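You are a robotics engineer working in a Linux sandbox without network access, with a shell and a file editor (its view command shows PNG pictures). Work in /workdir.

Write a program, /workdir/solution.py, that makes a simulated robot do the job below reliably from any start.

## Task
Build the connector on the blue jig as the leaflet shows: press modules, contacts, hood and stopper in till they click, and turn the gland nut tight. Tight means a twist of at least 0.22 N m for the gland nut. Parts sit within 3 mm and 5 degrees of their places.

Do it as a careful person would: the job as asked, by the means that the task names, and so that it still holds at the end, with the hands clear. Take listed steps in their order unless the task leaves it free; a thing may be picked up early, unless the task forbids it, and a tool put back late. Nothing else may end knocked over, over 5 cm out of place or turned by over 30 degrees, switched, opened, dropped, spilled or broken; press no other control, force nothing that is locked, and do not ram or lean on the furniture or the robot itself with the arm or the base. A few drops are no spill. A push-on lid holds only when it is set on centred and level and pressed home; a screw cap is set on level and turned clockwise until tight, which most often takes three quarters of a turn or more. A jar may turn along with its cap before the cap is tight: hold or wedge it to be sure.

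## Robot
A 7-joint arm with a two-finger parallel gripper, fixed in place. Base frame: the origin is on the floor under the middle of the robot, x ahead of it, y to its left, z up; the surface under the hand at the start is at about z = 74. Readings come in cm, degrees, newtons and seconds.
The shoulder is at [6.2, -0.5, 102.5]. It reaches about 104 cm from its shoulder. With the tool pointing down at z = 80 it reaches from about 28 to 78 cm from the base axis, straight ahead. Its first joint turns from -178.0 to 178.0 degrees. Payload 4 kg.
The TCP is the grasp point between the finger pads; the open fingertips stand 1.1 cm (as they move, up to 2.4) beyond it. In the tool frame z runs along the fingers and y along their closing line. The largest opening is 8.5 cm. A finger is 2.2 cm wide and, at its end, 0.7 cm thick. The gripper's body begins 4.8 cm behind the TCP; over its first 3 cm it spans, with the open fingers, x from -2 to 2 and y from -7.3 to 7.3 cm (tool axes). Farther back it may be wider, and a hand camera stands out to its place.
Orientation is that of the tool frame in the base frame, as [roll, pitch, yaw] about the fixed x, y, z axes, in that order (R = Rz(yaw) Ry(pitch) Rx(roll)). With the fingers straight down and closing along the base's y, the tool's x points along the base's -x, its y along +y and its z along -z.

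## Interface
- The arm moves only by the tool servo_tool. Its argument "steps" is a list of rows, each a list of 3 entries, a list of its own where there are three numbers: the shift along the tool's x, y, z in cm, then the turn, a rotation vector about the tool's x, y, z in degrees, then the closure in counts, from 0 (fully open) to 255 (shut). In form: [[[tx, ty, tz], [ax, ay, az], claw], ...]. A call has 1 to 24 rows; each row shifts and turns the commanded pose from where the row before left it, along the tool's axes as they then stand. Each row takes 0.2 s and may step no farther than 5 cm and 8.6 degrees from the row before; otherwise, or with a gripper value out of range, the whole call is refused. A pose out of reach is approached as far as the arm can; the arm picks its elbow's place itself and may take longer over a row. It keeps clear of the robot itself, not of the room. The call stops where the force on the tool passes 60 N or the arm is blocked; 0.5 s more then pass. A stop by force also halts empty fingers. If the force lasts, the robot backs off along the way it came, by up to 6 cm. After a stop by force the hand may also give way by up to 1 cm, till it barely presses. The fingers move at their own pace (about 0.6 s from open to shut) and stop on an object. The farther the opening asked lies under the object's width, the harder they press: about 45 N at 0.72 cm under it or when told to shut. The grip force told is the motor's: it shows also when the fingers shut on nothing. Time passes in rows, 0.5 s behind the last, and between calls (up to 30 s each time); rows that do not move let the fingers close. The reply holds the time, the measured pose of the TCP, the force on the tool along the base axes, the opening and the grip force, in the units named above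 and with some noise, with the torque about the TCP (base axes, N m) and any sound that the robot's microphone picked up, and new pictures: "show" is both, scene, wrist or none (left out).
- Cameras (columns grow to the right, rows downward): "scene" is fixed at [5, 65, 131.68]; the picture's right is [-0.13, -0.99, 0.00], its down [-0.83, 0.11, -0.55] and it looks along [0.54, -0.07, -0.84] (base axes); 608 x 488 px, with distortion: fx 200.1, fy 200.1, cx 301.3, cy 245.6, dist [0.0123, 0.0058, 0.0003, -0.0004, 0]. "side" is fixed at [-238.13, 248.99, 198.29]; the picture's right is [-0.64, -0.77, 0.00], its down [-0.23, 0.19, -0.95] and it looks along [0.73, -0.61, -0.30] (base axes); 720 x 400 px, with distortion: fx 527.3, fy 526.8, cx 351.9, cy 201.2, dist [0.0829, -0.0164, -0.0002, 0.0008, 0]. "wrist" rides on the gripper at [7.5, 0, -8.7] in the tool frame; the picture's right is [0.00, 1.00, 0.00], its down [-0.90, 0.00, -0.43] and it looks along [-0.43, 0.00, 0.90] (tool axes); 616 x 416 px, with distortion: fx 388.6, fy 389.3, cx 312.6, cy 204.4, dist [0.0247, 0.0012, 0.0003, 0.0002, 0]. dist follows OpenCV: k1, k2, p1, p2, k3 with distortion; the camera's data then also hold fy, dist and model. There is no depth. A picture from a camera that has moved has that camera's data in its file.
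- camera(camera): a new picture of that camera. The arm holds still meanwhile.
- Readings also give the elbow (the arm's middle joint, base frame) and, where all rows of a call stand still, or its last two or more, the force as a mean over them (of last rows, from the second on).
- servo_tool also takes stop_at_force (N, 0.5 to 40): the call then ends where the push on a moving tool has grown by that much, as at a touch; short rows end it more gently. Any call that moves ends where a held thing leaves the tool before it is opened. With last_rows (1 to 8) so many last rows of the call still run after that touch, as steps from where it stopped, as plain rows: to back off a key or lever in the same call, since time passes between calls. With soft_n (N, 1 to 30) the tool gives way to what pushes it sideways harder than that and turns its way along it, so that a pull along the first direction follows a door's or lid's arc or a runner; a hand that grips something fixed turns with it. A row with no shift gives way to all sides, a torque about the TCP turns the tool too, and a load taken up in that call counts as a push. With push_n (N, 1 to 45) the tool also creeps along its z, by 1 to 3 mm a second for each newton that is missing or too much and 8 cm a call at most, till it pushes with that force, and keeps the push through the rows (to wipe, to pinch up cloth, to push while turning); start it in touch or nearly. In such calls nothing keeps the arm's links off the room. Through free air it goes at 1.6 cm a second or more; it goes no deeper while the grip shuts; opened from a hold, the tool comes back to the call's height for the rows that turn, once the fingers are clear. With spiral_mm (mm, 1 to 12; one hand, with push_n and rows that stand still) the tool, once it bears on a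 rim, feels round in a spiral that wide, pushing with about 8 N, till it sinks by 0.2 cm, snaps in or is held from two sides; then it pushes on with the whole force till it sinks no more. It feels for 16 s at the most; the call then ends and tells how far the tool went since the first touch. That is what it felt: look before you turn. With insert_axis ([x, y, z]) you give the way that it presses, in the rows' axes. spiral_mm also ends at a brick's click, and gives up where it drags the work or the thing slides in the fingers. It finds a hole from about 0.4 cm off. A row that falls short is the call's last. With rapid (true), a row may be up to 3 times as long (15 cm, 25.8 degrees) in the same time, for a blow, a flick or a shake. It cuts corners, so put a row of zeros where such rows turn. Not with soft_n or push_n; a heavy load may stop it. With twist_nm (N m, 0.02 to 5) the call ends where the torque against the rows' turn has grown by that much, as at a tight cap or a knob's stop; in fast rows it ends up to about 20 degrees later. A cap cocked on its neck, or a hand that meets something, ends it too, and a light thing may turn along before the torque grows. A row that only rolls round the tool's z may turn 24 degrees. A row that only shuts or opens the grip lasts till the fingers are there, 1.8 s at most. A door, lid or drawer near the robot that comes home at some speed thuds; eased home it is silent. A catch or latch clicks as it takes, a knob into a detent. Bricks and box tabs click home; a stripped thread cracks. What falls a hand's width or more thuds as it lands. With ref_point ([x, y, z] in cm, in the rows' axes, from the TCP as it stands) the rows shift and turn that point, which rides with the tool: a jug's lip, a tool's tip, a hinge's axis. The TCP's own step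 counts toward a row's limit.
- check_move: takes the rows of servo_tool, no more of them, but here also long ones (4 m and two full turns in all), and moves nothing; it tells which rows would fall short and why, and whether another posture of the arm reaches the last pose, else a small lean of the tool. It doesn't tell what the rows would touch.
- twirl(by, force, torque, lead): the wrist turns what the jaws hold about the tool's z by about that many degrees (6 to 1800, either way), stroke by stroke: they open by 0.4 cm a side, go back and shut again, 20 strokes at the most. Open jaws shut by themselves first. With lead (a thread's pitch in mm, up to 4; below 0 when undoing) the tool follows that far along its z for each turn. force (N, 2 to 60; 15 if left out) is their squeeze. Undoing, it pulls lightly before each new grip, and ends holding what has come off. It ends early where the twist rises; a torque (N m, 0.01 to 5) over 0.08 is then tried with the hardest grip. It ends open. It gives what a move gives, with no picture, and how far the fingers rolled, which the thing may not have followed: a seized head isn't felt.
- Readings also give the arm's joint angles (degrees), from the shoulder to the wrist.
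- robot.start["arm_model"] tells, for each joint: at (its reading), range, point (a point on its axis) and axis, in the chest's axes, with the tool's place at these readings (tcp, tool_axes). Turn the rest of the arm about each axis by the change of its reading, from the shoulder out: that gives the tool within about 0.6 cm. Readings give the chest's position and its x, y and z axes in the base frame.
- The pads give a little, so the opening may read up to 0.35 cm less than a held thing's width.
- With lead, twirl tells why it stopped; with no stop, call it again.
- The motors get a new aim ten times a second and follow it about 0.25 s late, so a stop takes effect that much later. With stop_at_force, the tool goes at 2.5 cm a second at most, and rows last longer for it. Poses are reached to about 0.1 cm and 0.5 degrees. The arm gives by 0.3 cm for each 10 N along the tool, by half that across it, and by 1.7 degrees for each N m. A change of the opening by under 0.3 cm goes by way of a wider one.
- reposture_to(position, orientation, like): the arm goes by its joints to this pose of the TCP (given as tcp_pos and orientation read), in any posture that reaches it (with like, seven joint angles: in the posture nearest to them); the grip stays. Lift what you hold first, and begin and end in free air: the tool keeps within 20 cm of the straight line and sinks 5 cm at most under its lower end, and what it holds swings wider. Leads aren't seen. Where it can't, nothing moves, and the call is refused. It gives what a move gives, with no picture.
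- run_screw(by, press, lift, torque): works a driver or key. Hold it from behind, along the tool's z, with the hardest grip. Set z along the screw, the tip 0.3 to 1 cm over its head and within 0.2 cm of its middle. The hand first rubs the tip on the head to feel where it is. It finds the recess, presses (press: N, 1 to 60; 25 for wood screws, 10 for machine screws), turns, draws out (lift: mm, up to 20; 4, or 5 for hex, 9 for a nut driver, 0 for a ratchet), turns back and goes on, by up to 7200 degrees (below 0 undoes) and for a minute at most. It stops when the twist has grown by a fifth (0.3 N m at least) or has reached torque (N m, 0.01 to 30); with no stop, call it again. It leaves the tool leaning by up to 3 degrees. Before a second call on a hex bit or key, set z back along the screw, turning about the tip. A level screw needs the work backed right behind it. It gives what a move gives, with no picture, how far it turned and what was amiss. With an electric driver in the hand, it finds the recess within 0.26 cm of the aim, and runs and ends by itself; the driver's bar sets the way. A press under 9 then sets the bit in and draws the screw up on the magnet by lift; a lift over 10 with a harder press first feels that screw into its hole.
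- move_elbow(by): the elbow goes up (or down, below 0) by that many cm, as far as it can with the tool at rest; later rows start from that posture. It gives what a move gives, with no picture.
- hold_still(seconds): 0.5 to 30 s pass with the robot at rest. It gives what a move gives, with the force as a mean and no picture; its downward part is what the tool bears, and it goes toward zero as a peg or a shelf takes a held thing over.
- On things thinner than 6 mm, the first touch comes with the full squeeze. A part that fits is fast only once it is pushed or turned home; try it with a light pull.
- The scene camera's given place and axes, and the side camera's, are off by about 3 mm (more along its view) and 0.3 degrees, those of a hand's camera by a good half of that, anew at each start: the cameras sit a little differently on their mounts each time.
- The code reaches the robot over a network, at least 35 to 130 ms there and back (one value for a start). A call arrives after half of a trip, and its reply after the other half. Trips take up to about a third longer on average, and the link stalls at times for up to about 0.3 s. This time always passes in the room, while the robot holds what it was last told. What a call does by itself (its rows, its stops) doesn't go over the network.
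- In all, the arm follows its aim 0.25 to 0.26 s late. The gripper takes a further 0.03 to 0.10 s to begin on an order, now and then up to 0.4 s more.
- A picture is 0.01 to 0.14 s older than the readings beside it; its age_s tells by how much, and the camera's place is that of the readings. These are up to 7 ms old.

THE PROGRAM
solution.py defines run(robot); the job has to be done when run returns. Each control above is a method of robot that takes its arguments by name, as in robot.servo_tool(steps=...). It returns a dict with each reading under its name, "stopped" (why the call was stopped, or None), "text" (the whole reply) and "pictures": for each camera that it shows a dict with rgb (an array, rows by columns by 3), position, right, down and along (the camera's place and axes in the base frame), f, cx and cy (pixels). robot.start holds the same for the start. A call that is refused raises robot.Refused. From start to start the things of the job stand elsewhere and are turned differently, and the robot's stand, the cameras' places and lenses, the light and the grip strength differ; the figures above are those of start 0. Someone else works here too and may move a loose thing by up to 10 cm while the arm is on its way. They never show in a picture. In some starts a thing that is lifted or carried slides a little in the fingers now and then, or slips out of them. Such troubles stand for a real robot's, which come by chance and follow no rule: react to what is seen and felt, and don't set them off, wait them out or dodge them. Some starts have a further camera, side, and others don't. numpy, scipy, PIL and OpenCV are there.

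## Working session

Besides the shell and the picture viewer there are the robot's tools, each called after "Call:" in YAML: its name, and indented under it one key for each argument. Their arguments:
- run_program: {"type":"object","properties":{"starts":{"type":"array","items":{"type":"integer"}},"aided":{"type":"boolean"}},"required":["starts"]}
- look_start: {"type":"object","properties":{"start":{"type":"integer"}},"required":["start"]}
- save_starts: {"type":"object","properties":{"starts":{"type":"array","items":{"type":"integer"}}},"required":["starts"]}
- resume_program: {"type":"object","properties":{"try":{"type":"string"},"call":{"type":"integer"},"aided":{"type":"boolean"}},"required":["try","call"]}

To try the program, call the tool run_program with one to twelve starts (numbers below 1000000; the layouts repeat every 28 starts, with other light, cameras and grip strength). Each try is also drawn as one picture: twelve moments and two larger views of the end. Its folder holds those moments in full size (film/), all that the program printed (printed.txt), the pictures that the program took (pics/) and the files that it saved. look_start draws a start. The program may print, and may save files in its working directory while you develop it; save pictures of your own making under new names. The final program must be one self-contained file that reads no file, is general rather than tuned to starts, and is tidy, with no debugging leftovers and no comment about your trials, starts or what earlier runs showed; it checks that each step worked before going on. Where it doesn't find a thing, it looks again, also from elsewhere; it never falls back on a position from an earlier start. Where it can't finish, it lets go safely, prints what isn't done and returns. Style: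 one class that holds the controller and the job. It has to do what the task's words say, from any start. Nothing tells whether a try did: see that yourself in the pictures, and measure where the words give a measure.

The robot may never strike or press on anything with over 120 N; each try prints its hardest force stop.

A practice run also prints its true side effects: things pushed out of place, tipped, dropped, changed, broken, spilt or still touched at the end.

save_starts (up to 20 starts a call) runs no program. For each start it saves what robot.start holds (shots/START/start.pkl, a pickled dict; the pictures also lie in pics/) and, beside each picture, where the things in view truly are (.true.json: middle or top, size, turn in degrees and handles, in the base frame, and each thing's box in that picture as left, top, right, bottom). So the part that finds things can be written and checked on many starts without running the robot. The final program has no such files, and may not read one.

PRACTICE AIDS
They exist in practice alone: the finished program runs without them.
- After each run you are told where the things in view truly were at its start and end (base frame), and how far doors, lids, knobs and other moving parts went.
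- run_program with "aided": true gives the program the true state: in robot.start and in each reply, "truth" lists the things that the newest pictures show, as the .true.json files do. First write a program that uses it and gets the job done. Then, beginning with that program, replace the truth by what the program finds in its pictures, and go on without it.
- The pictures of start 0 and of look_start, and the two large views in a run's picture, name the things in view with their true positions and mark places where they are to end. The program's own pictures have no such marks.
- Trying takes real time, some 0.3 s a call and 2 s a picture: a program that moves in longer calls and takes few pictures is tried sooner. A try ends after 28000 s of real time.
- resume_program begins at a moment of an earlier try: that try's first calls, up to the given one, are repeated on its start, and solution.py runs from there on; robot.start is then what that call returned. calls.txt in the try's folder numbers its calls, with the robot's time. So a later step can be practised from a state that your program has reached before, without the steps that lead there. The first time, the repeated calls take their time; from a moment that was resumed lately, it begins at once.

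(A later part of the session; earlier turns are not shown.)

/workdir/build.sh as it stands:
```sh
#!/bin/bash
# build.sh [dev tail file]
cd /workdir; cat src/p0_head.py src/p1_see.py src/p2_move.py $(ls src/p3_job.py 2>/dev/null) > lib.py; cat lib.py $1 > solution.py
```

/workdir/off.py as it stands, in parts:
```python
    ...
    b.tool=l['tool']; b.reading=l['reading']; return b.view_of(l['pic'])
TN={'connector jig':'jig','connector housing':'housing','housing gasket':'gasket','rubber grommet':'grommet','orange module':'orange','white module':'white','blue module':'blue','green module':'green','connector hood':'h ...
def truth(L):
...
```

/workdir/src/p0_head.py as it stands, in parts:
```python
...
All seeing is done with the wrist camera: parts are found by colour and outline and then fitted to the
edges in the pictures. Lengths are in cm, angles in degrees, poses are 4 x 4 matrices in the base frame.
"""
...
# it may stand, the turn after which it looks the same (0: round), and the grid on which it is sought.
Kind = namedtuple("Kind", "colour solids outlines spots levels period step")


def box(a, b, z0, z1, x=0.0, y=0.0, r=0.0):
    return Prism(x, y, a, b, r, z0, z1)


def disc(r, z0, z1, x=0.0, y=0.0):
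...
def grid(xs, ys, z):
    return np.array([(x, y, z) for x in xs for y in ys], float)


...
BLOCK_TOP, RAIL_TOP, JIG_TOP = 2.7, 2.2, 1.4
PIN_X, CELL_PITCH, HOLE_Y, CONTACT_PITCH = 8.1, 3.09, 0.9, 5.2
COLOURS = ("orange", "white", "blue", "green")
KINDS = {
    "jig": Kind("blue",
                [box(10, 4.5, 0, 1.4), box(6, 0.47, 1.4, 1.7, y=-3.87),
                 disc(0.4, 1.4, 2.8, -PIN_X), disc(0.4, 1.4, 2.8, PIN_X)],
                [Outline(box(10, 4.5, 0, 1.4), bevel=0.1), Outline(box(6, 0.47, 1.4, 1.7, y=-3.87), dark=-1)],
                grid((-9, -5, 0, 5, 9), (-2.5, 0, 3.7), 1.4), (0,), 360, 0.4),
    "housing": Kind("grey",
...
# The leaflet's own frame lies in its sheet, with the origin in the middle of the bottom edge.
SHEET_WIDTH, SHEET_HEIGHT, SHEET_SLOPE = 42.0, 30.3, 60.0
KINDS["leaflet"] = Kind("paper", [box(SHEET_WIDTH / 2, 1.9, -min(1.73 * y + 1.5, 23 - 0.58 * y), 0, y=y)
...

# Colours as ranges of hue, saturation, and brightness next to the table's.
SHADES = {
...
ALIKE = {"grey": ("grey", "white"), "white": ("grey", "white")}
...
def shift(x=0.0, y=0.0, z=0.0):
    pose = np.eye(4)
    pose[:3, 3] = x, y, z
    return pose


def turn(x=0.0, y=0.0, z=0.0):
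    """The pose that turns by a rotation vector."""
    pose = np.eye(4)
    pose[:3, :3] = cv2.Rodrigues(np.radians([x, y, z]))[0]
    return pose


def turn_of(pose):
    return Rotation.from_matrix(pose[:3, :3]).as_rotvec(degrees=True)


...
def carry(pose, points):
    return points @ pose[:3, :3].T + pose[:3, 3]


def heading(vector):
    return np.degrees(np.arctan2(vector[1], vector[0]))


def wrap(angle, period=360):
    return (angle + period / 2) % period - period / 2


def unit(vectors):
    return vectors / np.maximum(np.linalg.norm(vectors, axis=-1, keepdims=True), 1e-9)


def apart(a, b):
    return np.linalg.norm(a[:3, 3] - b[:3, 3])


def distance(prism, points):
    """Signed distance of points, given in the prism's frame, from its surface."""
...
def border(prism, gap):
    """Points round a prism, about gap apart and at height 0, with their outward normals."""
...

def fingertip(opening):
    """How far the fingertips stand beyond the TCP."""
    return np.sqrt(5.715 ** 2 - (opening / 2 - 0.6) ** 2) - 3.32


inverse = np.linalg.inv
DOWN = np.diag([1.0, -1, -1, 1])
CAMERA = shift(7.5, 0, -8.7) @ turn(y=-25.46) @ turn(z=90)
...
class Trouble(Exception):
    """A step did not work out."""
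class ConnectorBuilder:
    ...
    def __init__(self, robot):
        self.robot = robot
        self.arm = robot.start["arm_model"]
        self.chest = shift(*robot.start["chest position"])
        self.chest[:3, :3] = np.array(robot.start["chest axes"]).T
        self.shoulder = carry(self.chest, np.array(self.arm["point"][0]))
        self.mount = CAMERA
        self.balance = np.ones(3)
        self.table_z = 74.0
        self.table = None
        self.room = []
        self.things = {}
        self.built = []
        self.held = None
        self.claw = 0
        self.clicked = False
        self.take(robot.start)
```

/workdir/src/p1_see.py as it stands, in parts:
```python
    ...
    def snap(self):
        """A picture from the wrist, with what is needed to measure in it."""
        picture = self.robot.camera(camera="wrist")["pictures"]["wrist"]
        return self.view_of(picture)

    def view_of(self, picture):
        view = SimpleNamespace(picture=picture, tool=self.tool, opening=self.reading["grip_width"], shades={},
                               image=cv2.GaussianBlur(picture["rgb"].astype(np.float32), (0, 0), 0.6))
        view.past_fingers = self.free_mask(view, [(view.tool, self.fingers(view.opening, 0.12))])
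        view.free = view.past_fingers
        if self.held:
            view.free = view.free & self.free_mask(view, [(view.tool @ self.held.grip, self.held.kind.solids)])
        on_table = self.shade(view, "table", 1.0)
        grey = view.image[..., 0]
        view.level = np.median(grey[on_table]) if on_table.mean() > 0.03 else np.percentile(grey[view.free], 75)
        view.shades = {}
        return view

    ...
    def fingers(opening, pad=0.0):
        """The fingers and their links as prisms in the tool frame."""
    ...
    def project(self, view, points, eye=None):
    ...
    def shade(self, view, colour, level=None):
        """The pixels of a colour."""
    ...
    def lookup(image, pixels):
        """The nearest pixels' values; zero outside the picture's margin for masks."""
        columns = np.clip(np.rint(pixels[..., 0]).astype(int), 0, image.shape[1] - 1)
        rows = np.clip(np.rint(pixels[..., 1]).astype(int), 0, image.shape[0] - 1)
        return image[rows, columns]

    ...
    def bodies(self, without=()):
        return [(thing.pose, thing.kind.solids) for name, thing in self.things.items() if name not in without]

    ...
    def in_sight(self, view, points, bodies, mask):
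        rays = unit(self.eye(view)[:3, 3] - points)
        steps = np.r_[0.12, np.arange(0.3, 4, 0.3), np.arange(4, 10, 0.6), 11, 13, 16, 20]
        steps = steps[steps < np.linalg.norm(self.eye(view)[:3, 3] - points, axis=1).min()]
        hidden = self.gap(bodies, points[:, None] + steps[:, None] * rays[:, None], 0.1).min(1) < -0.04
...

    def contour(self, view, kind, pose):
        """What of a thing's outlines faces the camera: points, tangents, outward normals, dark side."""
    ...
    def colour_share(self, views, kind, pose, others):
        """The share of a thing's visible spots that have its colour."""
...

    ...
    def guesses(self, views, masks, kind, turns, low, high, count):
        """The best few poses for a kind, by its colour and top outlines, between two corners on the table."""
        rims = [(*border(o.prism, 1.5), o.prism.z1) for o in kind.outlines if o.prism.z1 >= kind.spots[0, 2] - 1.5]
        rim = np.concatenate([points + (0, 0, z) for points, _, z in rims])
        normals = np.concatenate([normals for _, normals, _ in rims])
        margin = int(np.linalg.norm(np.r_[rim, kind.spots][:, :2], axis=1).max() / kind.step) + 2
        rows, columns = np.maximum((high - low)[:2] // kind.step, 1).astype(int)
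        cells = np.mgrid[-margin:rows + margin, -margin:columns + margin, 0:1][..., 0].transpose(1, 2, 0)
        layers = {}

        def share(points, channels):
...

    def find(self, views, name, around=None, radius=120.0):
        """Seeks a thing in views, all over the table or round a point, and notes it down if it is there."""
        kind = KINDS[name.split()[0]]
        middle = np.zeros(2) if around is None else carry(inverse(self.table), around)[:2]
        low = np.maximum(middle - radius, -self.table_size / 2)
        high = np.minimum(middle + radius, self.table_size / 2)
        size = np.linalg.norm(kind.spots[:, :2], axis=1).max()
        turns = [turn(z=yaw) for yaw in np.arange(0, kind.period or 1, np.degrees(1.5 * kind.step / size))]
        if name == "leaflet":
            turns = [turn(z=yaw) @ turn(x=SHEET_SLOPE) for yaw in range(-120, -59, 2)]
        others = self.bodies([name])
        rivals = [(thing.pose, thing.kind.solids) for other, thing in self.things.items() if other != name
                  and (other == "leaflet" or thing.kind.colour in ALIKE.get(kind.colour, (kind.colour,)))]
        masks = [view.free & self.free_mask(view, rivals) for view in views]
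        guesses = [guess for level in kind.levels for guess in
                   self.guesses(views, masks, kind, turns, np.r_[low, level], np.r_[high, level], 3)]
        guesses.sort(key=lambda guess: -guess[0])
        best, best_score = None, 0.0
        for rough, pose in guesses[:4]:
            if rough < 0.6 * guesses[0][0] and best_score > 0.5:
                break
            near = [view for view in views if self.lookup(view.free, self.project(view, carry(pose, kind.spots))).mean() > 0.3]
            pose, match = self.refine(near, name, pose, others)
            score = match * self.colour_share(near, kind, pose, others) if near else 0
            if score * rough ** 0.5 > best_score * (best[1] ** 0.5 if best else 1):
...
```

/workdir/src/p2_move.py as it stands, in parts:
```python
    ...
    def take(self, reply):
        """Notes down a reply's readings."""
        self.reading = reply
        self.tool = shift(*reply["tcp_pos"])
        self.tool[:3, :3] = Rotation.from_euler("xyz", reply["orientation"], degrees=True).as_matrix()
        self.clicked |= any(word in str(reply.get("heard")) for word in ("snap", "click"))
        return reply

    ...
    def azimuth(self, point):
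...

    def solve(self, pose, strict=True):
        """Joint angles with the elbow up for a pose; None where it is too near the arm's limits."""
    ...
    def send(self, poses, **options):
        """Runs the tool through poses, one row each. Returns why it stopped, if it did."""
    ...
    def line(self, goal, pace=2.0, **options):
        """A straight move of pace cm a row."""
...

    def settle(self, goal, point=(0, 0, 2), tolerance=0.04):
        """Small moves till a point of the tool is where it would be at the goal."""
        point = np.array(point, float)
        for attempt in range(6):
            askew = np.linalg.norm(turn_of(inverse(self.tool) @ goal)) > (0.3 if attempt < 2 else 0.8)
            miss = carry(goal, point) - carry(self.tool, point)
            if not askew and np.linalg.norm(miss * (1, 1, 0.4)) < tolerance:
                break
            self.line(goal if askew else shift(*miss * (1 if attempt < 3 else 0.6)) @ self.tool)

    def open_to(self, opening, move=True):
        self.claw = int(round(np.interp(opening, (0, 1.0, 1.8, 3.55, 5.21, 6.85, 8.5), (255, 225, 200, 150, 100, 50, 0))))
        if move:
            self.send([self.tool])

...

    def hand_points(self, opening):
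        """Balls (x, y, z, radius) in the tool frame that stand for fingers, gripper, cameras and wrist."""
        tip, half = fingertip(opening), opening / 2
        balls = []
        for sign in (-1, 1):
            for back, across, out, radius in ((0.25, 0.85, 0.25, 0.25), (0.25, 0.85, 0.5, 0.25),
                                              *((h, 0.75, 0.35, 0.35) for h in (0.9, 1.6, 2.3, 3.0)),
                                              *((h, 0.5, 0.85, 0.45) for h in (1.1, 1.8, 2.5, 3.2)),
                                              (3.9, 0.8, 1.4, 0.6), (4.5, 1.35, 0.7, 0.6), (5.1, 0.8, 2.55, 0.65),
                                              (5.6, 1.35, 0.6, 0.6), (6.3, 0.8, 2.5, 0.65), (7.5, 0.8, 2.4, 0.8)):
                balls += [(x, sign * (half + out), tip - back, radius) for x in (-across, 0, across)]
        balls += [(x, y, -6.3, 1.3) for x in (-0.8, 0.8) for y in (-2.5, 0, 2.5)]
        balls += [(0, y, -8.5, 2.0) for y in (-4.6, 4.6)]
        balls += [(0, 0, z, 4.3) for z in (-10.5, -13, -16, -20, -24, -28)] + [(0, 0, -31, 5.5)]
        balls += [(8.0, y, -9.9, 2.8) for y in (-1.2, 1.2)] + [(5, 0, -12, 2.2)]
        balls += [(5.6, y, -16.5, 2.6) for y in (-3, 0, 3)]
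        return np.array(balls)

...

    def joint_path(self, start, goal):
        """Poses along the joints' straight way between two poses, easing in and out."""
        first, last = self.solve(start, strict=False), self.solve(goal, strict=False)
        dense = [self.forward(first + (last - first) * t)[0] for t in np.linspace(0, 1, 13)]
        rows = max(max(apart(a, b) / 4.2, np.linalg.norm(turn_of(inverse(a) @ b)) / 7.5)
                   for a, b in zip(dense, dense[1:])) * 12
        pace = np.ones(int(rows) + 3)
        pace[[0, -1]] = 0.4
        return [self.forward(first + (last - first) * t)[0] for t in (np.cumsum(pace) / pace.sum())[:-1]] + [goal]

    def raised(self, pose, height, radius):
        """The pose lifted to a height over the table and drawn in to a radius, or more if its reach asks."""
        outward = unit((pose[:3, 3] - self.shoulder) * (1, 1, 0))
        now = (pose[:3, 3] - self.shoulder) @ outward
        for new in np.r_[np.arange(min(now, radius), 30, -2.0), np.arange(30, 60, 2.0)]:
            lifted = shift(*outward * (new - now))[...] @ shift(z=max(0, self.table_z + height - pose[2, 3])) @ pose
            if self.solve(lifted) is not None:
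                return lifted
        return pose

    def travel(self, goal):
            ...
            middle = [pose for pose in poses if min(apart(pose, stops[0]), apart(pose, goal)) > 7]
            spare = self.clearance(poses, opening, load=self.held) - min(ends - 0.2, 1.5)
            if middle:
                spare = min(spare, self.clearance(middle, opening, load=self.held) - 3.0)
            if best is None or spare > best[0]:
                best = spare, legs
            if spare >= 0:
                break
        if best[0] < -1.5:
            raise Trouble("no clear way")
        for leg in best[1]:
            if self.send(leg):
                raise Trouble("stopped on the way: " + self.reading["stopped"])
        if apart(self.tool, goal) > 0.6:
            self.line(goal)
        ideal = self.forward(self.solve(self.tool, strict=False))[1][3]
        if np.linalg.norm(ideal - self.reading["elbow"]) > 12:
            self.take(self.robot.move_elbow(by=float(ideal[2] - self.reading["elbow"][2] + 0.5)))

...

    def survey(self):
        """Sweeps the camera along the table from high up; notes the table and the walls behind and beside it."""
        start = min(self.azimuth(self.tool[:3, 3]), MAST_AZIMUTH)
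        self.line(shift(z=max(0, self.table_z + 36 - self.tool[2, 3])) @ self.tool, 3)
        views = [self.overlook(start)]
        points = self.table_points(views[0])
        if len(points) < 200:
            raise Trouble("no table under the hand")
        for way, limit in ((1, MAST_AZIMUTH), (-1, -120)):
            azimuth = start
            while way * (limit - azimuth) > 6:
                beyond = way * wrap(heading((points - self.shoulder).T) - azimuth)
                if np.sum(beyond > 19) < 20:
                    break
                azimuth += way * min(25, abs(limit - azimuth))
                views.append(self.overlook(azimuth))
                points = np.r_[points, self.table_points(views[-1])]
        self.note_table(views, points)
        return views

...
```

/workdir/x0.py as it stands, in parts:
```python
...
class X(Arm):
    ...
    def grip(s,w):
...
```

View /workdir/tmp/a.png

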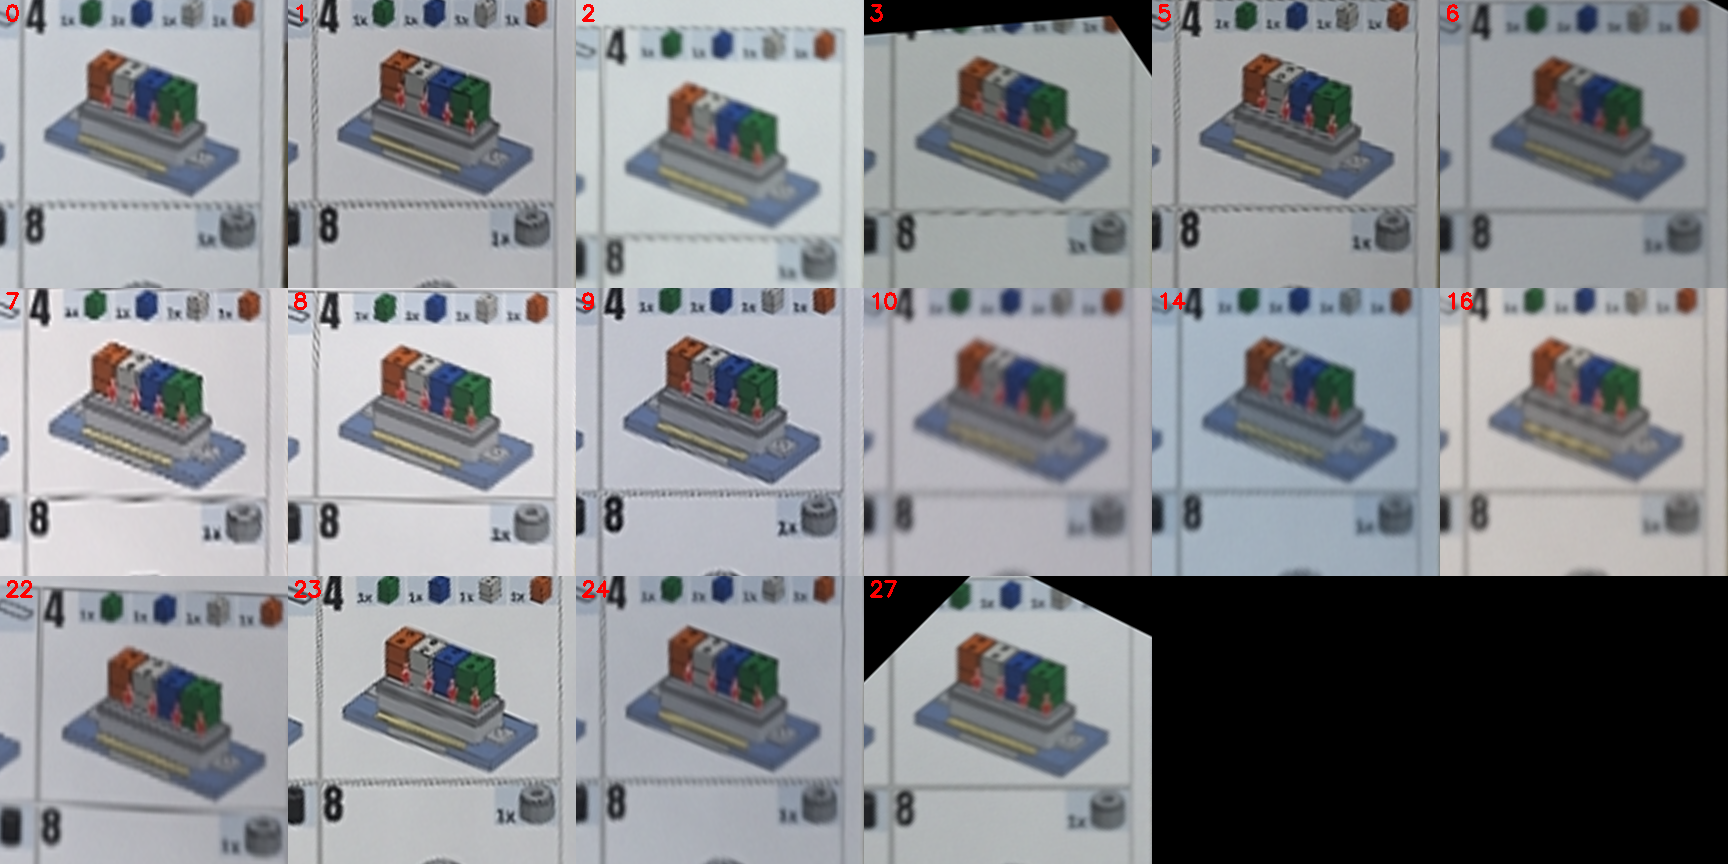

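```bash
cd /workdir; python - <<'E'
s=open('src/p0_head.py').read()
s=s.replace('''Kind = namedtuple("Kind", "colour solids outlines spots levels period step")
''','''Kind = namedtuple("Kind", "colour solids outlines spots levels period step")
# A way to hold a part: its width there, the lowest the fingertips may be on it, and the tool's turns about it.
Hold = namedtuple("Hold", "width low yaws")
# How a part goes in: its holds (the best first), how far over its seat it may first touch, whether it clicks,
# and, for a round one, the tool's turns in which it may be set.
Fitting = namedtuple("Fitting", "holds mouth clicks yaws")
''')
s=s.replace("grid((-9, -5, 0, 5, 9), (-2.5, 0, 3.7), 1.4), (0,), 360, 0.4)","""np.r_[grid((-9, -5, -2, 2, 5, 9), (3.7,), 1.4), grid((-9, -7.5, 7.5, 9), (-3.7, -2.2, 2.2), 1.4)],
                (0,), 360, 0.4)""")
s=s.replace("42.0, 30.3, 60.0","42.0, 29.7, 60.0")
s=s.replace('''# Colours as ranges''','''MODULE_SPOTS = ((13.6, 24.2), (14.5, 23.85), (15.5, 23.45), (16.6, 23.0))  # in the leaflet's fourth picture

ENDS, SIDES, ROUND = (0, 180), (90, 270), range(0, 360, 15)
FITTINGS = {
    "housing": Fitting([Hold(4.36, 2.6, ENDS)], 1.4, False, None),
    "gasket": Fitting([Hold(5.62, -0.1, ENDS)], 1.4, False, None),
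    "contact": Fitting([Hold(1.0, 2.75, ROUND)], 2.2, True, SIDES),
    "hood": Fitting([Hold(5.3, 3.6, ENDS), Hold(2.5, 6.45, ROUND)], 2.1, True, None),
    "grommet": Fitting([Hold(1.7, 1.8, ROUND)], 1.6, False, ROUND),
    "nut": Fitting([Hold(3.5, 0.7, ROUND)], 2.2, False, ROUND),
    "stopper": Fitting([Hold(1.8, 1.85, ROUND)], 1.8, True, ROUND),
    **{colour: Fitting([Hold(3.64, 3.35, ENDS), Hold(2.84, 3.35, SIDES)], 3.2, True, None) for colour in COLOURS},
}

# Colours as ranges''')
s=s.replace('''def fingertip(''','''def top(kind):
    return max(prism.z1 for prism in kind.solids)


def joined(kind, part, seat):
    """A kind with a part added at a seat."""
    def moved(prism):
        return prism._replace(x=prism.x + seat[0], y=prism.y + seat[1], z0=prism.z0 + seat[2], z1=prism.z1 + seat[2])
    return kind._replace(solids=kind.solids + [moved(prism) for prism in part.solids],
                         outlines=kind.outlines + [o._replace(prism=moved(o.prism)) for o in part.outlines])


def sort_of(name):
    return name.split()[0]


def fingertip(''')
s=s.replace("        self.built = []\n","        self.kinds = dict(KINDS)\n        self.to_do = []\n")
open('src/p0_head.py','w').write(s)

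s=open('src/p1_see.py').read()
s=s.replace("KINDS[name.split()[0]]","self.kinds[sort_of(name)]")
s=s.replace("""                  and (other == "leaflet" or thing.kind.colour in ALIKE.get(kind.colour, (kind.colour,)))]""",
"""                  and (other == "leaflet" or kind.colour == "wood"
                       or thing.kind.colour in ALIKE.get(kind.colour, (kind.colour,)))]""")
s=s.replace("""        guesses = [guess for level in kind.levels for guess in
                   self.guesses(views, masks, kind, turns, np.r_[low, level], np.r_[high, level], 3)]
""","""        guesses = [(rough * (1 if abs(self.floor_at(pose, name) - level) < 0.8 else 0.8), pose) for level in kind.levels
                   for rough, pose in self.guesses(views, masks, kind, turns, np.r_[low, level], np.r_[high, level], 3)]
""")
s=s.replace("""    def find(self""","""    def floor_at(self, pose, name):
        \"\"\"The height of what a thing would stand on there.\"\"\"
        for support in {"block", "rest"} & set(self.things) - {name}:
            thing = self.things[support]
            if distance(thing.kind.solids[0]._replace(z1=99), carry(inverse(thing.pose), pose[:3, 3] + (0, 0, 1))) < 0:
                return top(thing.kind)
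        return 0.0

    def find(self""")
s=s.replace("""for o in kind.outlines if o.prism.z1 >= kind.spots[0, 2] - 1.5]""","""for o in kind.outlines[:5]
                if o.prism.z1 >= kind.spots[0, 2] - 1.5]""")
open('src/p1_see.py','w').write(s)

s=open('src/p2_move.py').read()
old=s[s.index("    def hand_points"):s.index("    def joint_path")]
new=old.replace("def hand_points(self, opening):","def hand_points(self, opening, load=None):").replace('''stand for fingers, gripper, cameras and wrist."""''','''stand for the hand and the part it carries."""''')
new=new[:new.index("        return np.array(balls)")]+'''        if load:
            skin = [border(prism, 1.0)[0] + (0, 0, z) for prism in load.kind.solids[:4] for z in (prism.z0, prism.z1)]
            balls += [(*point, 0) for point in carry(load.grip, np.concatenate(skin))]
        return np.array(balls)

    def clearance(self, poses, opening, without=(), load=None):
        """The least gap between the hand at these poses and anything known."""
        balls = self.hand_points(opening, load)
        points = np.array([carry(pose, balls[:, :3]) for pose in poses])
        return np.min(self.gap(self.room + self.bodies(without), points, 10.0) - balls[:, 3])

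'''
s=s.replace(old,new)
old=s[s.index("    def raised"):s.index("        if best[0] < -1.5:")]
new='''    def height(self, pose):
        """How far the lowest point of the hand and its load is over the table."""
        balls = self.hand_points(self.reading["grip_width"], self.held)
        return np.min(carry(pose, balls[:, :3])[:, 2] - balls[:, 3]) - self.table_z

    def raised(self, pose, height, pull):
        """The pose lifted to a height over the table and drawn in by pull, or by what the arm's reach asks."""
        outward = unit((pose[:3, 3] - self.shoulder) * (1, 1, 0))
        lifted = shift(z=max(0, height - self.height(pose))) @ pose
        for way in sorted(range(-30, 16, 2), key=lambda way: abs(way + pull)):
            if self.solve(shift(*outward * way) @ lifted) is not None:
                return shift(*outward * way) @ lifted
        return pose

    def travel(self, goal):
        """Goes to a pose in free air by a way that keeps clear of everything known."""
        opening = self.reading["grip_width"] if self.held else max(self.reading["grip_width"], 8.5 - self.claw / 31)
        ends = self.clearance([self.tool, goal], opening, load=self.held)
        near = np.linalg.norm((goal - self.tool)[:2, 3]) < 13
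        best = None
        for height, pull in ((0, 0), (12, 0), (18, 0), (12, 10), (18, 10), (18, 20), (30, 6), (30, 20))[0 if near else 1:]:
            stops = [self.tool, goal]
            if height:
                stops[1:1] = [self.raised(stop, height, pull) for stop in stops]
            legs = [self.joint_path(a, b) for a, b in zip(stops, stops[1:]) if np.abs(a - b).max() > 1e-3]
            if not legs:
                return
            poses = [pose for leg in legs for pose in leg]
            middle = [pose for pose in poses if min(apart(pose, stops[0]), apart(pose, goal)) > 7]
            spare = self.clearance(poses, opening, load=self.held) - min(ends - 0.2, 1.5)
            if middle:
                spare = min(spare, self.clearance(middle, opening, load=self.held) - 3.0)
            if best is None or spare > best[0]:
                best = spare, poses
            if spare >= 0:
                break
'''
s=s.replace(old,new)
s=s.replace('''        for leg in best[1]:
            if self.send(leg):
                raise Trouble("stopped on the way: " + self.reading["stopped"])
''','''        if self.send(best[1]):
            raise Trouble("stopped on the way: " + self.reading["stopped"])
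''')
old=s[s.index("    def settle"):s.index("    def open_to")]
new='''    def sink(self, goal, heights, point=(0, 0, 2)):
        """Comes down toward a pose by way of these heights over it, with each step making up for the last one's miss."""
        for height in heights:
            if self.line(shift(z=height) @ goal, 1.0):
                raise Trouble("stopped on the way down: " + self.reading["stopped"])
        for _ in range(3):
            miss = (carry(goal, np.array(point)) - carry(self.tool, np.array(point))) * (1, 1, 0)
            if np.linalg.norm(miss) < 0.04:
                break
            self.line(shift(*miss) @ self.tool)

    def lower(self, depth, force, pace):
        """Straight down till the push has grown to a force. Returns whether it did."""
        count = int(depth / pace) + 1
        return bool(self.send([shift(z=-depth * (k + 1) / count) @ self.tool for k in range(count)], stop_at_force=force))

    def lift(self, height):
        if self.line(shift(z=height) @ self.tool, 1.2):
            raise Trouble("stopped on the way up: " + self.reading["stopped"])

'''
s=s.replace(old,new)
open('src/p2_move.py','w').write(s)
E
cat > src/p3_job.py <<'E'
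    def look_at(self, point, far=24, swing=0, slant=0):
        """A picture of a point: from about that far, swung round the upright and slanted away from the robot."""
        wishes = product((0, 6, 14), range(-120, 121, 30), range(-20, 41, 10))
        for more, yaw, tilt in sorted(wishes, key=lambda w: w[0] / 6 + abs(w[1] - swing) / 50 + abs(w[2] - slant) / 14):
            eye = shift(*point) @ turn(z=self.azimuth(point)) @ turn(y=-tilt) @ shift(z=far + more)
            pose = eye @ turn(z=yaw) @ turn(y=-20) @ DOWN @ shift(*-self.mount[:3, 3])
            sight = np.linspace(point, eye[:3, 3], 20)[3:]
            if (self.solve(pose) is not None and self.clearance([pose], 8.5, load=self.held) > 3
                    and self.gap(self.bodies(set(self.things) - {"leaflet"}), sight).min() > 1):
                self.travel(pose)
                return self.snap()
        raise Trouble("no place to look from")

    def middle(self, name):
        thing = self.things[name]
        return carry(thing.pose, np.array([0, 0, thing.kind.spots[0, 2]]))

    def locate(self, name):
        """Finds a thing afresh: near where it last was, from two sides, and else all over the table."""
        if name in self.things:
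            point, views = self.middle(name), []
            big = self.things[name].kind.spots.max() > 5
            for far, swing, slant in ((27 if big else 22, 0, 0), (36, 60, 20), (36, -60, 20)):
                views.append(self.look_at(point, far, swing, slant))
                if self.find(views, name, point, 14):
                    if np.linalg.norm(self.middle(name) - point) < 4 or self.find(
                            [self.look_at(self.middle(name), 27 if big else 22)], name, self.middle(name), 4):
                        return
            del self.things[name]
        if not self.find(self.sweep(), name):
            raise Trouble(f"the {name} is not to be found")
        self.find([self.look_at(self.middle(name))], name, self.middle(name), 14)

    def take_stock(self):
        """Finds the things on the table and sets the camera's place on the hand right."""
        views = self.sweep()
        for name in ("leaflet", "jig"):
            if not self.find(views, name) and not self.find(self.sweep(), name):
                raise Trouble(f"the {name} is not to be found")
        for name in ("hood", "housing", "gasket", *COLOURS, "block", "rest", "nut", "grommet", "stopper"):
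            self.find(views, name)
        self.calibrate()
        for name in list(self.things):
            if name != "jig":
                self.find(views, name, self.things[name].pose[:3, 3], 4)
        self.order = self.read_leaflet(views)

    def calibrate(self):
        """Fits the jig and the camera's place on the hand together, in pictures from all round."""
        for _ in range(3):
            self.locate("jig")
            jig, mount = self.things["jig"], self.mount
            views = [self.look_at(self.middle("jig"), *wish) for wish in ((27, -90, 0), (21, 0, 30), (27, 90, 0), (20, 0, -20))]
            result = self.fit(views, [(jig.kind, jig.pose)], (1, 1, 0.1, 0, 0, 5), self.bodies(["jig"]),
                              (12, 8, 5, 3, 2, 2), mount_spread=(0.3, 0.3, 0.4, 0.3, 0.3, 0.3))
            if result.match > 0.7:
                jig.pose = result.motion @ jig.pose
                self.table_z = self.table[2, 3] = jig.pose[2, 3]
                return
            self.mount = mount
        raise Trouble("the jig cannot be measured")

    def read_leaflet(self, views):
        """The order of the modules in the leaflet's fourth picture, from the jig's -x end."""
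        sheet = self.things["leaflet"].pose
        patch = grid((-0.2, 0, 0.2), (-0.25, 0, 0.25), 0)
        spots = np.c_[MODULE_SPOTS, np.zeros(4)][:, None] + patch
        for attempt in range(3):
            best = 0, None
            for view, offset in product(views, grid(np.arange(-0.4, 0.5, 0.2), np.arange(-1.2, 1.3, 0.2), 0)):
                pixels = self.project(view, carry(sheet, spots + offset))
                share = {colour: self.lookup(self.shade(view, ALIKE.get(colour, (colour,))[0]), pixels).mean(1)
                         for colour in COLOURS}
                for order in permutations(COLOURS):
                    best = max(best, (np.prod([share[colour][k] for k, colour in enumerate(order)]), order), key=lambda b: b[0])
            if best[0] > 0.3:
                return best[1]
            views = [self.look_at(carry(sheet, spots[1, 4]), 28, 30 * attempt, 40)]
        raise Trouble("the leaflet cannot be read")

    def find_contacts(self):
        """Notes down the contacts that stand in the block."""
        self.locate("block")
        views = [self.look_at(self.middle("block"), 26, swing, 10) for swing in (-40, 40)]
        for name in [name for name in self.things if sort_of(name) == "contact"]:
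            del self.things[name]
        count = 0
        while self.find(views, f"contact {count}", self.middle("block"), 13):
            count += 1

    # ---------------------------------------------------------------- handling parts

    def plan(self, name, seat):
        """Chooses how to hold a part, so that it can be both taken where it is and set on its seat."""
        fitting, part = FITTINGS[sort_of(name)], self.things[name].pose
        wishes = [(rank * 2 + abs(lean) / 8 + abs(wrap(heading(part[:3, 0]) + yaw - self.azimuth(part[:3, 3]))) / 200,
                   hold, lean, yaw) for rank, hold in enumerate(fitting.holds)
                  for lean in (0, 8, -8, 16, -16, 24, -24, 31, -31, 38) for yaw in hold.yaws]
        best = None
        for cost, hold, lean, yaw in sorted(wishes, key=lambda wish: wish[0]):
            if best and cost >= best.cost:
                break
            hand = (shift(z=hold.low + 1.1 * abs(np.sin(np.radians(lean)))) @ turn(z=yaw) @ turn(y=-lean) @ DOWN
                    @ shift(z=-fingertip(hold.width)))
            poses = [shift(z=z) @ part @ hand for z in (0, 1, 2, 3.5)]
            if any(self.solve(pose) is None for pose in poses[::3]):
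                continue
            room = self.clearance(poses, hold.width + 1.4, [name])
            if room < 0.15:
                continue
            option = SimpleNamespace(name=name, kind=self.things[name].kind, hold=hold, yaw=yaw, hand=hand, grip=inverse(hand))
            setting = self.plan_setting(option, seat)
            if setting:
                option.cost = cost + 2 * max(0, 1 - room) + setting.cost
                best = option if not best or option.cost < best.cost else best
        if not best:
            raise Trouble(f"no way to hold the {name}")
        return best

    def plan_setting(self, load, seat):
        """The best turn for a held part on its seat, and how far short of the seat the fingers have to stop."""
        fitting = FITTINGS[sort_of(load.name)]
        options = []
        for yaw in [yaw - load.yaw for yaw in fitting.yaws] if fitting.yaws else ENDS:
            pose = self.things["jig"].pose @ shift(*seat) @ turn(z=yaw) @ inverse(load.grip)
            options.append((abs(wrap(heading(pose[:3, 1]) + 90 - self.azimuth(pose[:3, 3]))) / 200, yaw, pose))
        best = None
        for cost, yaw, pose in sorted(options, key=lambda option: option[0]):
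            above = shift(z=fitting.mouth + 3) @ pose
            if (best and cost >= best.cost) or self.solve(pose) is None or self.solve(above) is None:
                continue
            room = self.clearance([pose, above], load.hold.width + 1, [load.name, "jig"])
            rest = set(self.things) - {"jig"}
            short = next((z for z in np.arange(0, fitting.mouth - 1.1, 0.2)
                          if self.clearance([shift(z=z) @ pose], load.hold.width + 0.7, rest) > 0.04), None)
            if room > 0.5 and short is not None:
                cost += short + max(0, 2.5 - room)
                if not best or cost < best.cost:
                    best = SimpleNamespace(cost=cost, yaw=yaw, short=short)
        return best

    def track(self, name, views, spread=0.4):
        """Fits a thing to new pictures where it is taken to be. Returns whether it is there."""
        thing, others = self.things[name], self.bodies([name])
        leans = 1.5 * (thing.pose[2, 2] < 0.9995)
        result = self.fit(views, [(thing.kind, thing.pose)],
                          (spread, spread, 0.1 * leans, leans, leans, 3 if thing.kind.period else 0), others, (12, 8, 5, 3, 2))
        pose = result.motion @ thing.pose
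        if result.match < 0.55 or self.colour_share(views, thing.kind, pose, others) < 0.5:
            return False
        thing.pose = pose
        return True

    def pick(self, name, seat):
        """Takes a part up."""
        if sort_of(name) != "contact":
            self.locate(name)
        for attempt in range(3):
            load = self.plan(name, seat)
            hover = top(load.kind) - load.hold.low + 2.5 + 2 * (load.kind.spots.max() > 5)
            self.open_to(min(load.hold.width + 1.4, 8.5), move=False)
            self.travel(self.raised(self.things[name].pose @ load.hand, 0, 0, hover))
            if self.track(name, [self.snap()]):
                break
            self.locate(name)
        else:
            raise Trouble(f"the {name} cannot be measured")
        part = self.things[name].pose
        goal = part @ load.hand
        depth = top(load.kind) - load.hold.low
        self.sink(goal, (depth + 1.2, depth + 0.4))
        if self.lower(self.tool[2, 3] - goal[2, 3], 6, 0.35):
            raise Trouble(f"the fingers touched something beside the {name}")
        self.sink(goal, (0,))
        miss = inverse(self.tool) @ goal
        self.open_to(0)
        if abs(self.reading["grip_width"] + 0.1 - load.hold.width) > 0.4:
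            raise Trouble(f"the fingers did not shut on the {name}")
        load.grip = shift(miss[0, 3], 0, miss[2, 3]) @ turn(y=turn_of(miss)[1]) @ inverse(load.hand)
        load.origin = self.things.pop(name).pose
        self.held = load
        self.lift(3.2)

    def check_hold(self):
        """Takes a picture and measures how the part lies in the fingers."""
        load = self.held
        if abs(self.reading["grip_width"] + 0.1 - load.hold.width) > 0.4:
            raise Trouble(f"the {load.name} has left the fingers")
        view = self.snap()
        pose = self.tool @ load.grip
        best = self.fit([view], [(load.kind, pose)], (0.15, 0.05, 0.15, 0, 2, 0), [], in_hand=True, frame=self.tool @ shift(z=1))
        load.grip = inverse(self.tool) @ best.motion @ pose
        load.match = best.match
        return view

    def measure_assembly(self, view, hover):
        """Measures the assembly past the part in the hand, from where that hides it least."""
        jig = self.things["jig"]

        def shown(pose):
            trial = SimpleNamespace(**{**vars(view), "tool": pose})
            points, _, outward, _ = self.contour(trial, jig.kind, jig.pose)
            return self.in_sight(trial, points + 0.06 * outward, self.bodies(), view.free).sum()

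        poses = [shift(*hover[:3, 1] * side + (0, 0, up)) @ hover for side, up in ((8, 1), (-8, 1), (11, 6), (-11, 6), (7, 12), (-7, 12))]
        poses = [pose for pose in poses if self.solve(pose) is not None
                 and self.clearance([pose], self.reading["grip_width"], load=self.held) > 1.5]
        poses.sort(key=lambda pose: apart(pose, hover) - shown(pose) / 3)
        if self.held.kind.spots.max() < 5 and self.track("jig", [view], 0.3):
            return True
        for pose in poses[:2]:
            self.travel(pose)
            if self.track("jig", [self.snap()], 0.3):
                return True
        return False

    def bring(self, seat):
        """Carries the held part over its seat. Returns the tool's pose with the part seated, and the plan for that."""
        load, fitting = self.held, FITTINGS[sort_of(self.held.name)]
        for _ in range(3):
            setting = self.plan_setting(load, seat)
            if not setting:
                raise Trouble(f"no way to set the {load.name}")
            hover = shift(z=max(fitting.mouth, top(self.kinds["jig"]) - seat[2]) + 1.8) @ self.seated(seat, setting.yaw)
            self.travel(hover)
            if self.measure_assembly(self.check_hold(), hover):
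                if apart(self.tool, hover) > 2:
                    self.travel(hover)
                    self.check_hold()
                return setting
            self.locate("jig")
        raise Trouble("the assembly cannot be measured")

    def seated(self, seat, yaw):
        """The tool's pose when the held part is on its seat."""
        return self.things["jig"].pose @ shift(*seat) @ turn(z=yaw) @ inverse(self.held.grip)

    def feel(self, force, **options):
        """Pushes straight down with a force, with the tool's own feel for it."""
        self.send([self.tool] * 8, push_n=force, insert_axis=(-self.tool[2, :3]).tolist(), **options)

    def let_go(self):
        self.open_to(self.held.hold.width + 0.7)
        self.held = None

    def insert(self, seat):
        """Sets the held part in and lets go of it. Returns how far it is still over its seat."""
        load, fitting = self.held, FITTINGS[sort_of(self.held.name)]
        setting = self.bring(seat)
        goal = self.seated(seat, setting.yaw)

        def gap():
            return self.tool[2, 3] - goal[2, 3]

        self.sink(goal, (fitting.mouth + 1.0, fitting.mouth + 0.35), load.grip[:3, 3])
        self.clicked = False
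        force = 16 if fitting.clicks else 8
        self.lower(gap() - setting.short + (0 if setting.short else 0.7), force, 0.2)
        if not self.clicked and gap() > setting.short + 0.3:
            self.feel(force, spiral_mm=4)
        left = gap()
        self.let_go()
        self.lift(top(load.kind) - load.hold.low + 1.2)
        return left

    def press(self, kind, seat, left, force=25):
        """Presses a part home with the shut fingers. Returns how far it is still over its seat."""
        crown = self.things["jig"].pose @ shift(*seat) @ shift(z=top(kind))
        goal = shift(*crown[:3, 3]) @ turn(z=heading(self.tool[:3, 1]) + 90) @ DOWN @ shift(z=-fingertip(0))
        self.open_to(0, move=False)
        self.lift(1.0)
        self.sink(goal, (left + 1.4, left + 0.5))
        self.lower(left + 1.6, force, 0.15)
        left = self.tool[2, 3] - goal[2, 3]
        self.lift(2.5)
        return left

    def fit_part(self, name, seat):
        """Takes a part, sets it on its seat and checks that it is home."""
        kind, fitting = self.kinds[sort_of(name)], FITTINGS[sort_of(name)]
        self.pick(name, seat)
        left = self.insert(seat)
        if fitting.clicks and not self.clicked:
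            left = self.press(kind, seat, left)
        if left > 0.3 and not self.clicked:
            raise Trouble(f"the {name} is not home")
        self.kinds["jig"] = self.things["jig"].kind = joined(self.kinds["jig"], kind, seat)

    def steps(self):
        cells = [(k - 1.5) * CELL_PITCH for k in range(4)]
        return [("housing", (0, 0, JIG_TOP)), ("gasket", (0, 0, 3.8)),
                *((colour, (x, 0, 2.0)) for colour, x in zip(self.order, cells)),
                *(("contact", (x, y, 4.4)) for x in cells for y in (-HOLE_Y, HOLE_Y)),
                ("hood", (0, 0, 4.5)), ("grommet", (0, 0, 10.95))]

    def do_step(self, name, seat):
        if name == "contact":
            if not any(sort_of(other) == name for other in self.things):
                self.find_contacts()
            name = min((other for other in self.things if sort_of(other) == name), key=lambda o: apart(self.things[o].pose, self.things["jig"].pose))
        self.fit_part(name, seat)
E
python - <<'E'
s=open('/workdir/src/p2_move.py').read()
s=s.replace("def raised(self, pose, height, pull):","def raised(self, pose, height, pull, least=0.0):").replace("lifted = shift(z=max(0, height - self.height(pose))) @ pose","lifted = shift(z=max(least, height - self.height(pose))) @ pose")
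s=s.replace("def survey(self):","def sweep(self):")
open('/workdir/src/p2_move.py','w').write(s)
E
cat > dev.py <<'E'


import pickle,time,os,traceback
TN={'connector jig':'jig','connector housing':'housing','housing gasket':'gasket','rubber grommet':'grommet','orange module':'orange','white module':'white','blue module':'blue','green module':'green','connector hood':'hood','gland nut':'nut','gland stopper':'stopper','connector leaflet':'leaflet','connector parts block':'block','connector shell rest':'rest','power contact':'contact'}
class Wrap:
    def __init__(s,robot,d): s.r=robot; s.n=0; s.start=robot.start; s.Refused=robot.Refused; s.d=d; s.truth=[]
    def __getattr__(s,k):
        f=getattr(s.r,k)
        def g(**a):
            s.n+=1; r=f(**a)
            if 'truth' in r and r['truth']: s.truth=r['truth']
            if k!='camera':
                o={x:(np.round(y,2).tolist() if x=='insert_axis' else y) for x,y in a.items() if x not in('steps','like','position','orientation')}
                s.d.note(f"  #{s.n} {k[:5]} {len(a.get('steps',[]))} {o or ''} p{r['tcp_pos']} f{r['force']} tq{r['wrist_torque'][2]} w{r['grip_width']} j3 {r['joint angles'][2]} j7 {r['joint angles'][6]} {r['stopped'] or ''} {r.get('heard') or ''} {r.get('the tool went since the first touch','')}")
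            return r
        return g
class Dev(ConnectorBuilder):
    def __init__(s,robot,ck=None):
        s.log=[]; s.out=open('trace.txt','w'); s.tag=''; w=Wrap(robot,s)
        if ck:
            s.__dict__.update(ck['state']); s.robot=w; w.n=ck['n']; s.take(robot.start)
        else: super().__init__(w)
    def note(s,t): s.out.write(t+'\n'); s.out.flush()
    def state(s): return {k:v for k,v in s.__dict__.items() if k not in('robot','log','out','reading')}
    def check(s,label):
        open(f'ck_{label}.pkl','wb').write(pickle.dumps(plain(dict(state=s.state(),n=s.robot.n)))); s.note(f'== CK {label} call {s.robot.n} t={s.reading["time"]} cpu={time.process_time():.0f}')
    def view_of(s,picture):
        import sys
        f=sys._getframe(2); tag=s.tag+' '+f.f_code.co_name+'<'+f.f_back.f_code.co_name
        s.log.append(dict(pic=picture,tool=s.tool,reading={k:v for k,v in s.reading.items() if k not in('pictures','truth')},tag=tag,state=pickle.dumps(plain(s.state())),truth=s.robot.truth))
        s.note(f' pic {len(s.log)-1} {tag}')
        return super().view_of(picture)
    def err(s,name,pose,kind):
        c=carry(pose,np.array([0,0,top(KINDS[sort_of(name)])/2])); T=[t for t in s.robot.truth if TN.get(t['name'])==sort_of(name)]
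        if not T or name=='leaflet': return str(c.round(2))
        t=min(T,key=lambda t:np.linalg.norm(c-t['centre'])); return f"{c.round(2)} err {(c-t['centre']).round(2)} yaw {wrap(heading(pose[:3,0])-t['yaw'],kind.period or 1e-9):.1f} tilt {np.degrees(np.arccos(min(1,pose[2,2]))):.1f}/{t['tilt']}"
    def fit(s,*a,**k):
        r=super().fit(*a,**k); s.last=(round(r.match,2),round(r.share,2),r.change.round(2)); return r
    def find(s,views,name,*a,**k):
        r=super().find(views,name,*a,**k); t=s.things.get(name)
        s.note(f" find {name} {r} "+(f"{t.rough:.2f} {t.score:.2f} {s.err(name,t.pose,t.kind)}" if r else '')); return r
    def track(s,name,*a,**k):
        r=super().track(name,*a,**k); t=s.things[name]; s.note(f" track {name} {r} {s.last} {s.err(name,t.pose,t.kind)}"); return r
    def check_hold(s,*a,**k):
        v=super().check_hold(*a,**k); h=s.held; s.note(f" hold {s.last} {s.err(h.name,s.tool@h.grip,h.kind)}"); return v
    def plan(s,*a,**k):
        p=super().plan(*a,**k); s.note(f" plan {p.name} {p.hold} yaw {p.yaw} lean {np.degrees(np.arcsin(p.hand[2,0])):.0f} cost {p.cost:.2f}"); return p
    def calibrate(s):
        super().calibrate(); s.note(f" calib {s.last} mount {s.mount[:3,3].round(2)} {turn_of(inverse(CAMERA)@s.mount).round(2)} z {s.table_z:.2f} {s.err('jig',s.things['jig'].pose,KINDS['jig'])}")
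    def insert(s,*a,**k):
        r=super().insert(*a,**k); s.note(f' inserted left {r:.2f} clicked {s.clicked}'); return r
    def press(s,*a,**k):
        r=super().press(*a,**k); s.note(f' pressed left {r:.2f} clicked {s.clicked}'); return r
    def save(s): pickle.dump(dict(log=s.log,truth=[],start={k:v for k,v in s.robot.start.items() if k!='pictures'}),open('log.pkl','wb'))
def plain(x):
    if isinstance(x,tuple) and hasattr(x,'_fields'): return {'__nt':type(x).__name__,'v':[plain(y) for y in x]}
    if isinstance(x,SimpleNamespace): return {'__ns':plain(vars(x))}
    if isinstance(x,dict): return {k:plain(v) for k,v in x.items()}
    if isinstance(x,(list,tuple)): return type(x)(plain(y) for y in x)
    return x
def unplain(x):
    if isinstance(x,dict):
        if '__nt' in x: return globals()[x['__nt']](*[unplain(y) for y in x['v']])
        if '__ns' in x: return SimpleNamespace(**unplain(x['__ns']))
        return {k:unplain(v) for k,v in x.items()}
    if isinstance(x,(list,tuple)): return type(x)(unplain(y) for y in x)
    return x
def resume(robot):
    f='/workdir/resume.txt'
    if 'arm_model' in robot.start and robot.start['time']<0.01 or not os.path.exists(f): return Dev(robot)
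    return Dev(robot,unplain(pickle.load(open('/workdir/'+open(f).read().strip(),'rb'))))
E
cat > dev_a.py <<'E'
def run(robot):
    d=resume(robot)
    try:
        if not d.things:
            d.take_stock(); d.to_do=d.steps(); print(d.order)
        while d.to_do:
            d.check(len(d.to_do)); d.tag=d.to_do[0][0]
            d.do_step(*d.to_do[0]); d.to_do.pop(0)
        d.check(0)
    except Exception: traceback.print_exc(limit=-3)
    finally: d.save()
E
./build.sh "dev.py dev_a.py"; python -c "import solution"
```

```text
(no output)
```

Call:
run_program:
  starts: [2]
  aided: true

```text
start 2: the program ran to its end; ended at 353 s after 192 calls; force stops 0; side effects: none; picture: runs/019_start2/film.png
truly, at the start (base frame, cm): connector jig middle [30.6, 32.9, 75.4], turned 18.0 degrees; connector housing middle [72.2, 8.5, 78.1], turned -36.0 degrees; housing gasket middle [67.2, 1.6, 76.5], turned -36.0 degrees; orange module middle [29.0, 65.6, 79.0], turned -89.0 degrees; white module middle [25.0, 69.8, 79.0], turned -49.0 degrees; blue module middle [35.3, 58.1, 79.0], turned -49.0 degrees; green module middle [28.4, 55.5, 79.0], turned -135.0 degrees; connector hood middle [77.3, 15.5, 80.2], turned -36.0 degrees; gland nut middle [26.2, 60.5, 78.0], turned -49.0 degrees; connector shell rest middle [72.2, 8.5, 75.1], turned -36.0 degrees; connector leaflet middle [54.4, 40.2, 87.3], turned -45.0 degrees
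truly, at the end (base frame, cm): connector jig middle [30.5, 32.9, 75.4], turned 18.0 degrees; connector housing middle [30.5, 32.9, 77.3], turned 18.0 degrees; white module middle [29.0, 32.5, 78.3], turned -162.0 degrees; green module middle [35.0, 34.4, 78.3], turned -162.0 degrees; connector hood middle [77.3, 15.5, 80.2], turned -36.0 degrees; gland nut middle [26.2, 60.5, 78.0], turned -49.0 degrees; door middle [44.0, -58.1, 99.9], turned to 0.0 degrees (shut 0.0, open 100.0)
truly, parts that move: door turns from 0 (shut) to 100 (open) degrees: 0 at the start, 0 to 0 on the way, 0 at the end
('orange', 'white', 'blue', 'green')
Traceback (most recent call last):
  File "solution.py", line 1191, in run
    d.do_step(*d.to_do[0]); d.to_do.pop(0)
    ~~~~~~~~~^^^^^^^^^^^^^
  File "solution.py", line 1111, in do_step
    name = min((other for other in self.things if sort_of(other) == name), key=lambda o: apart(self.things[o].pose, self.things["jig"].pose))
ValueError: min() iterable argument is empty
```

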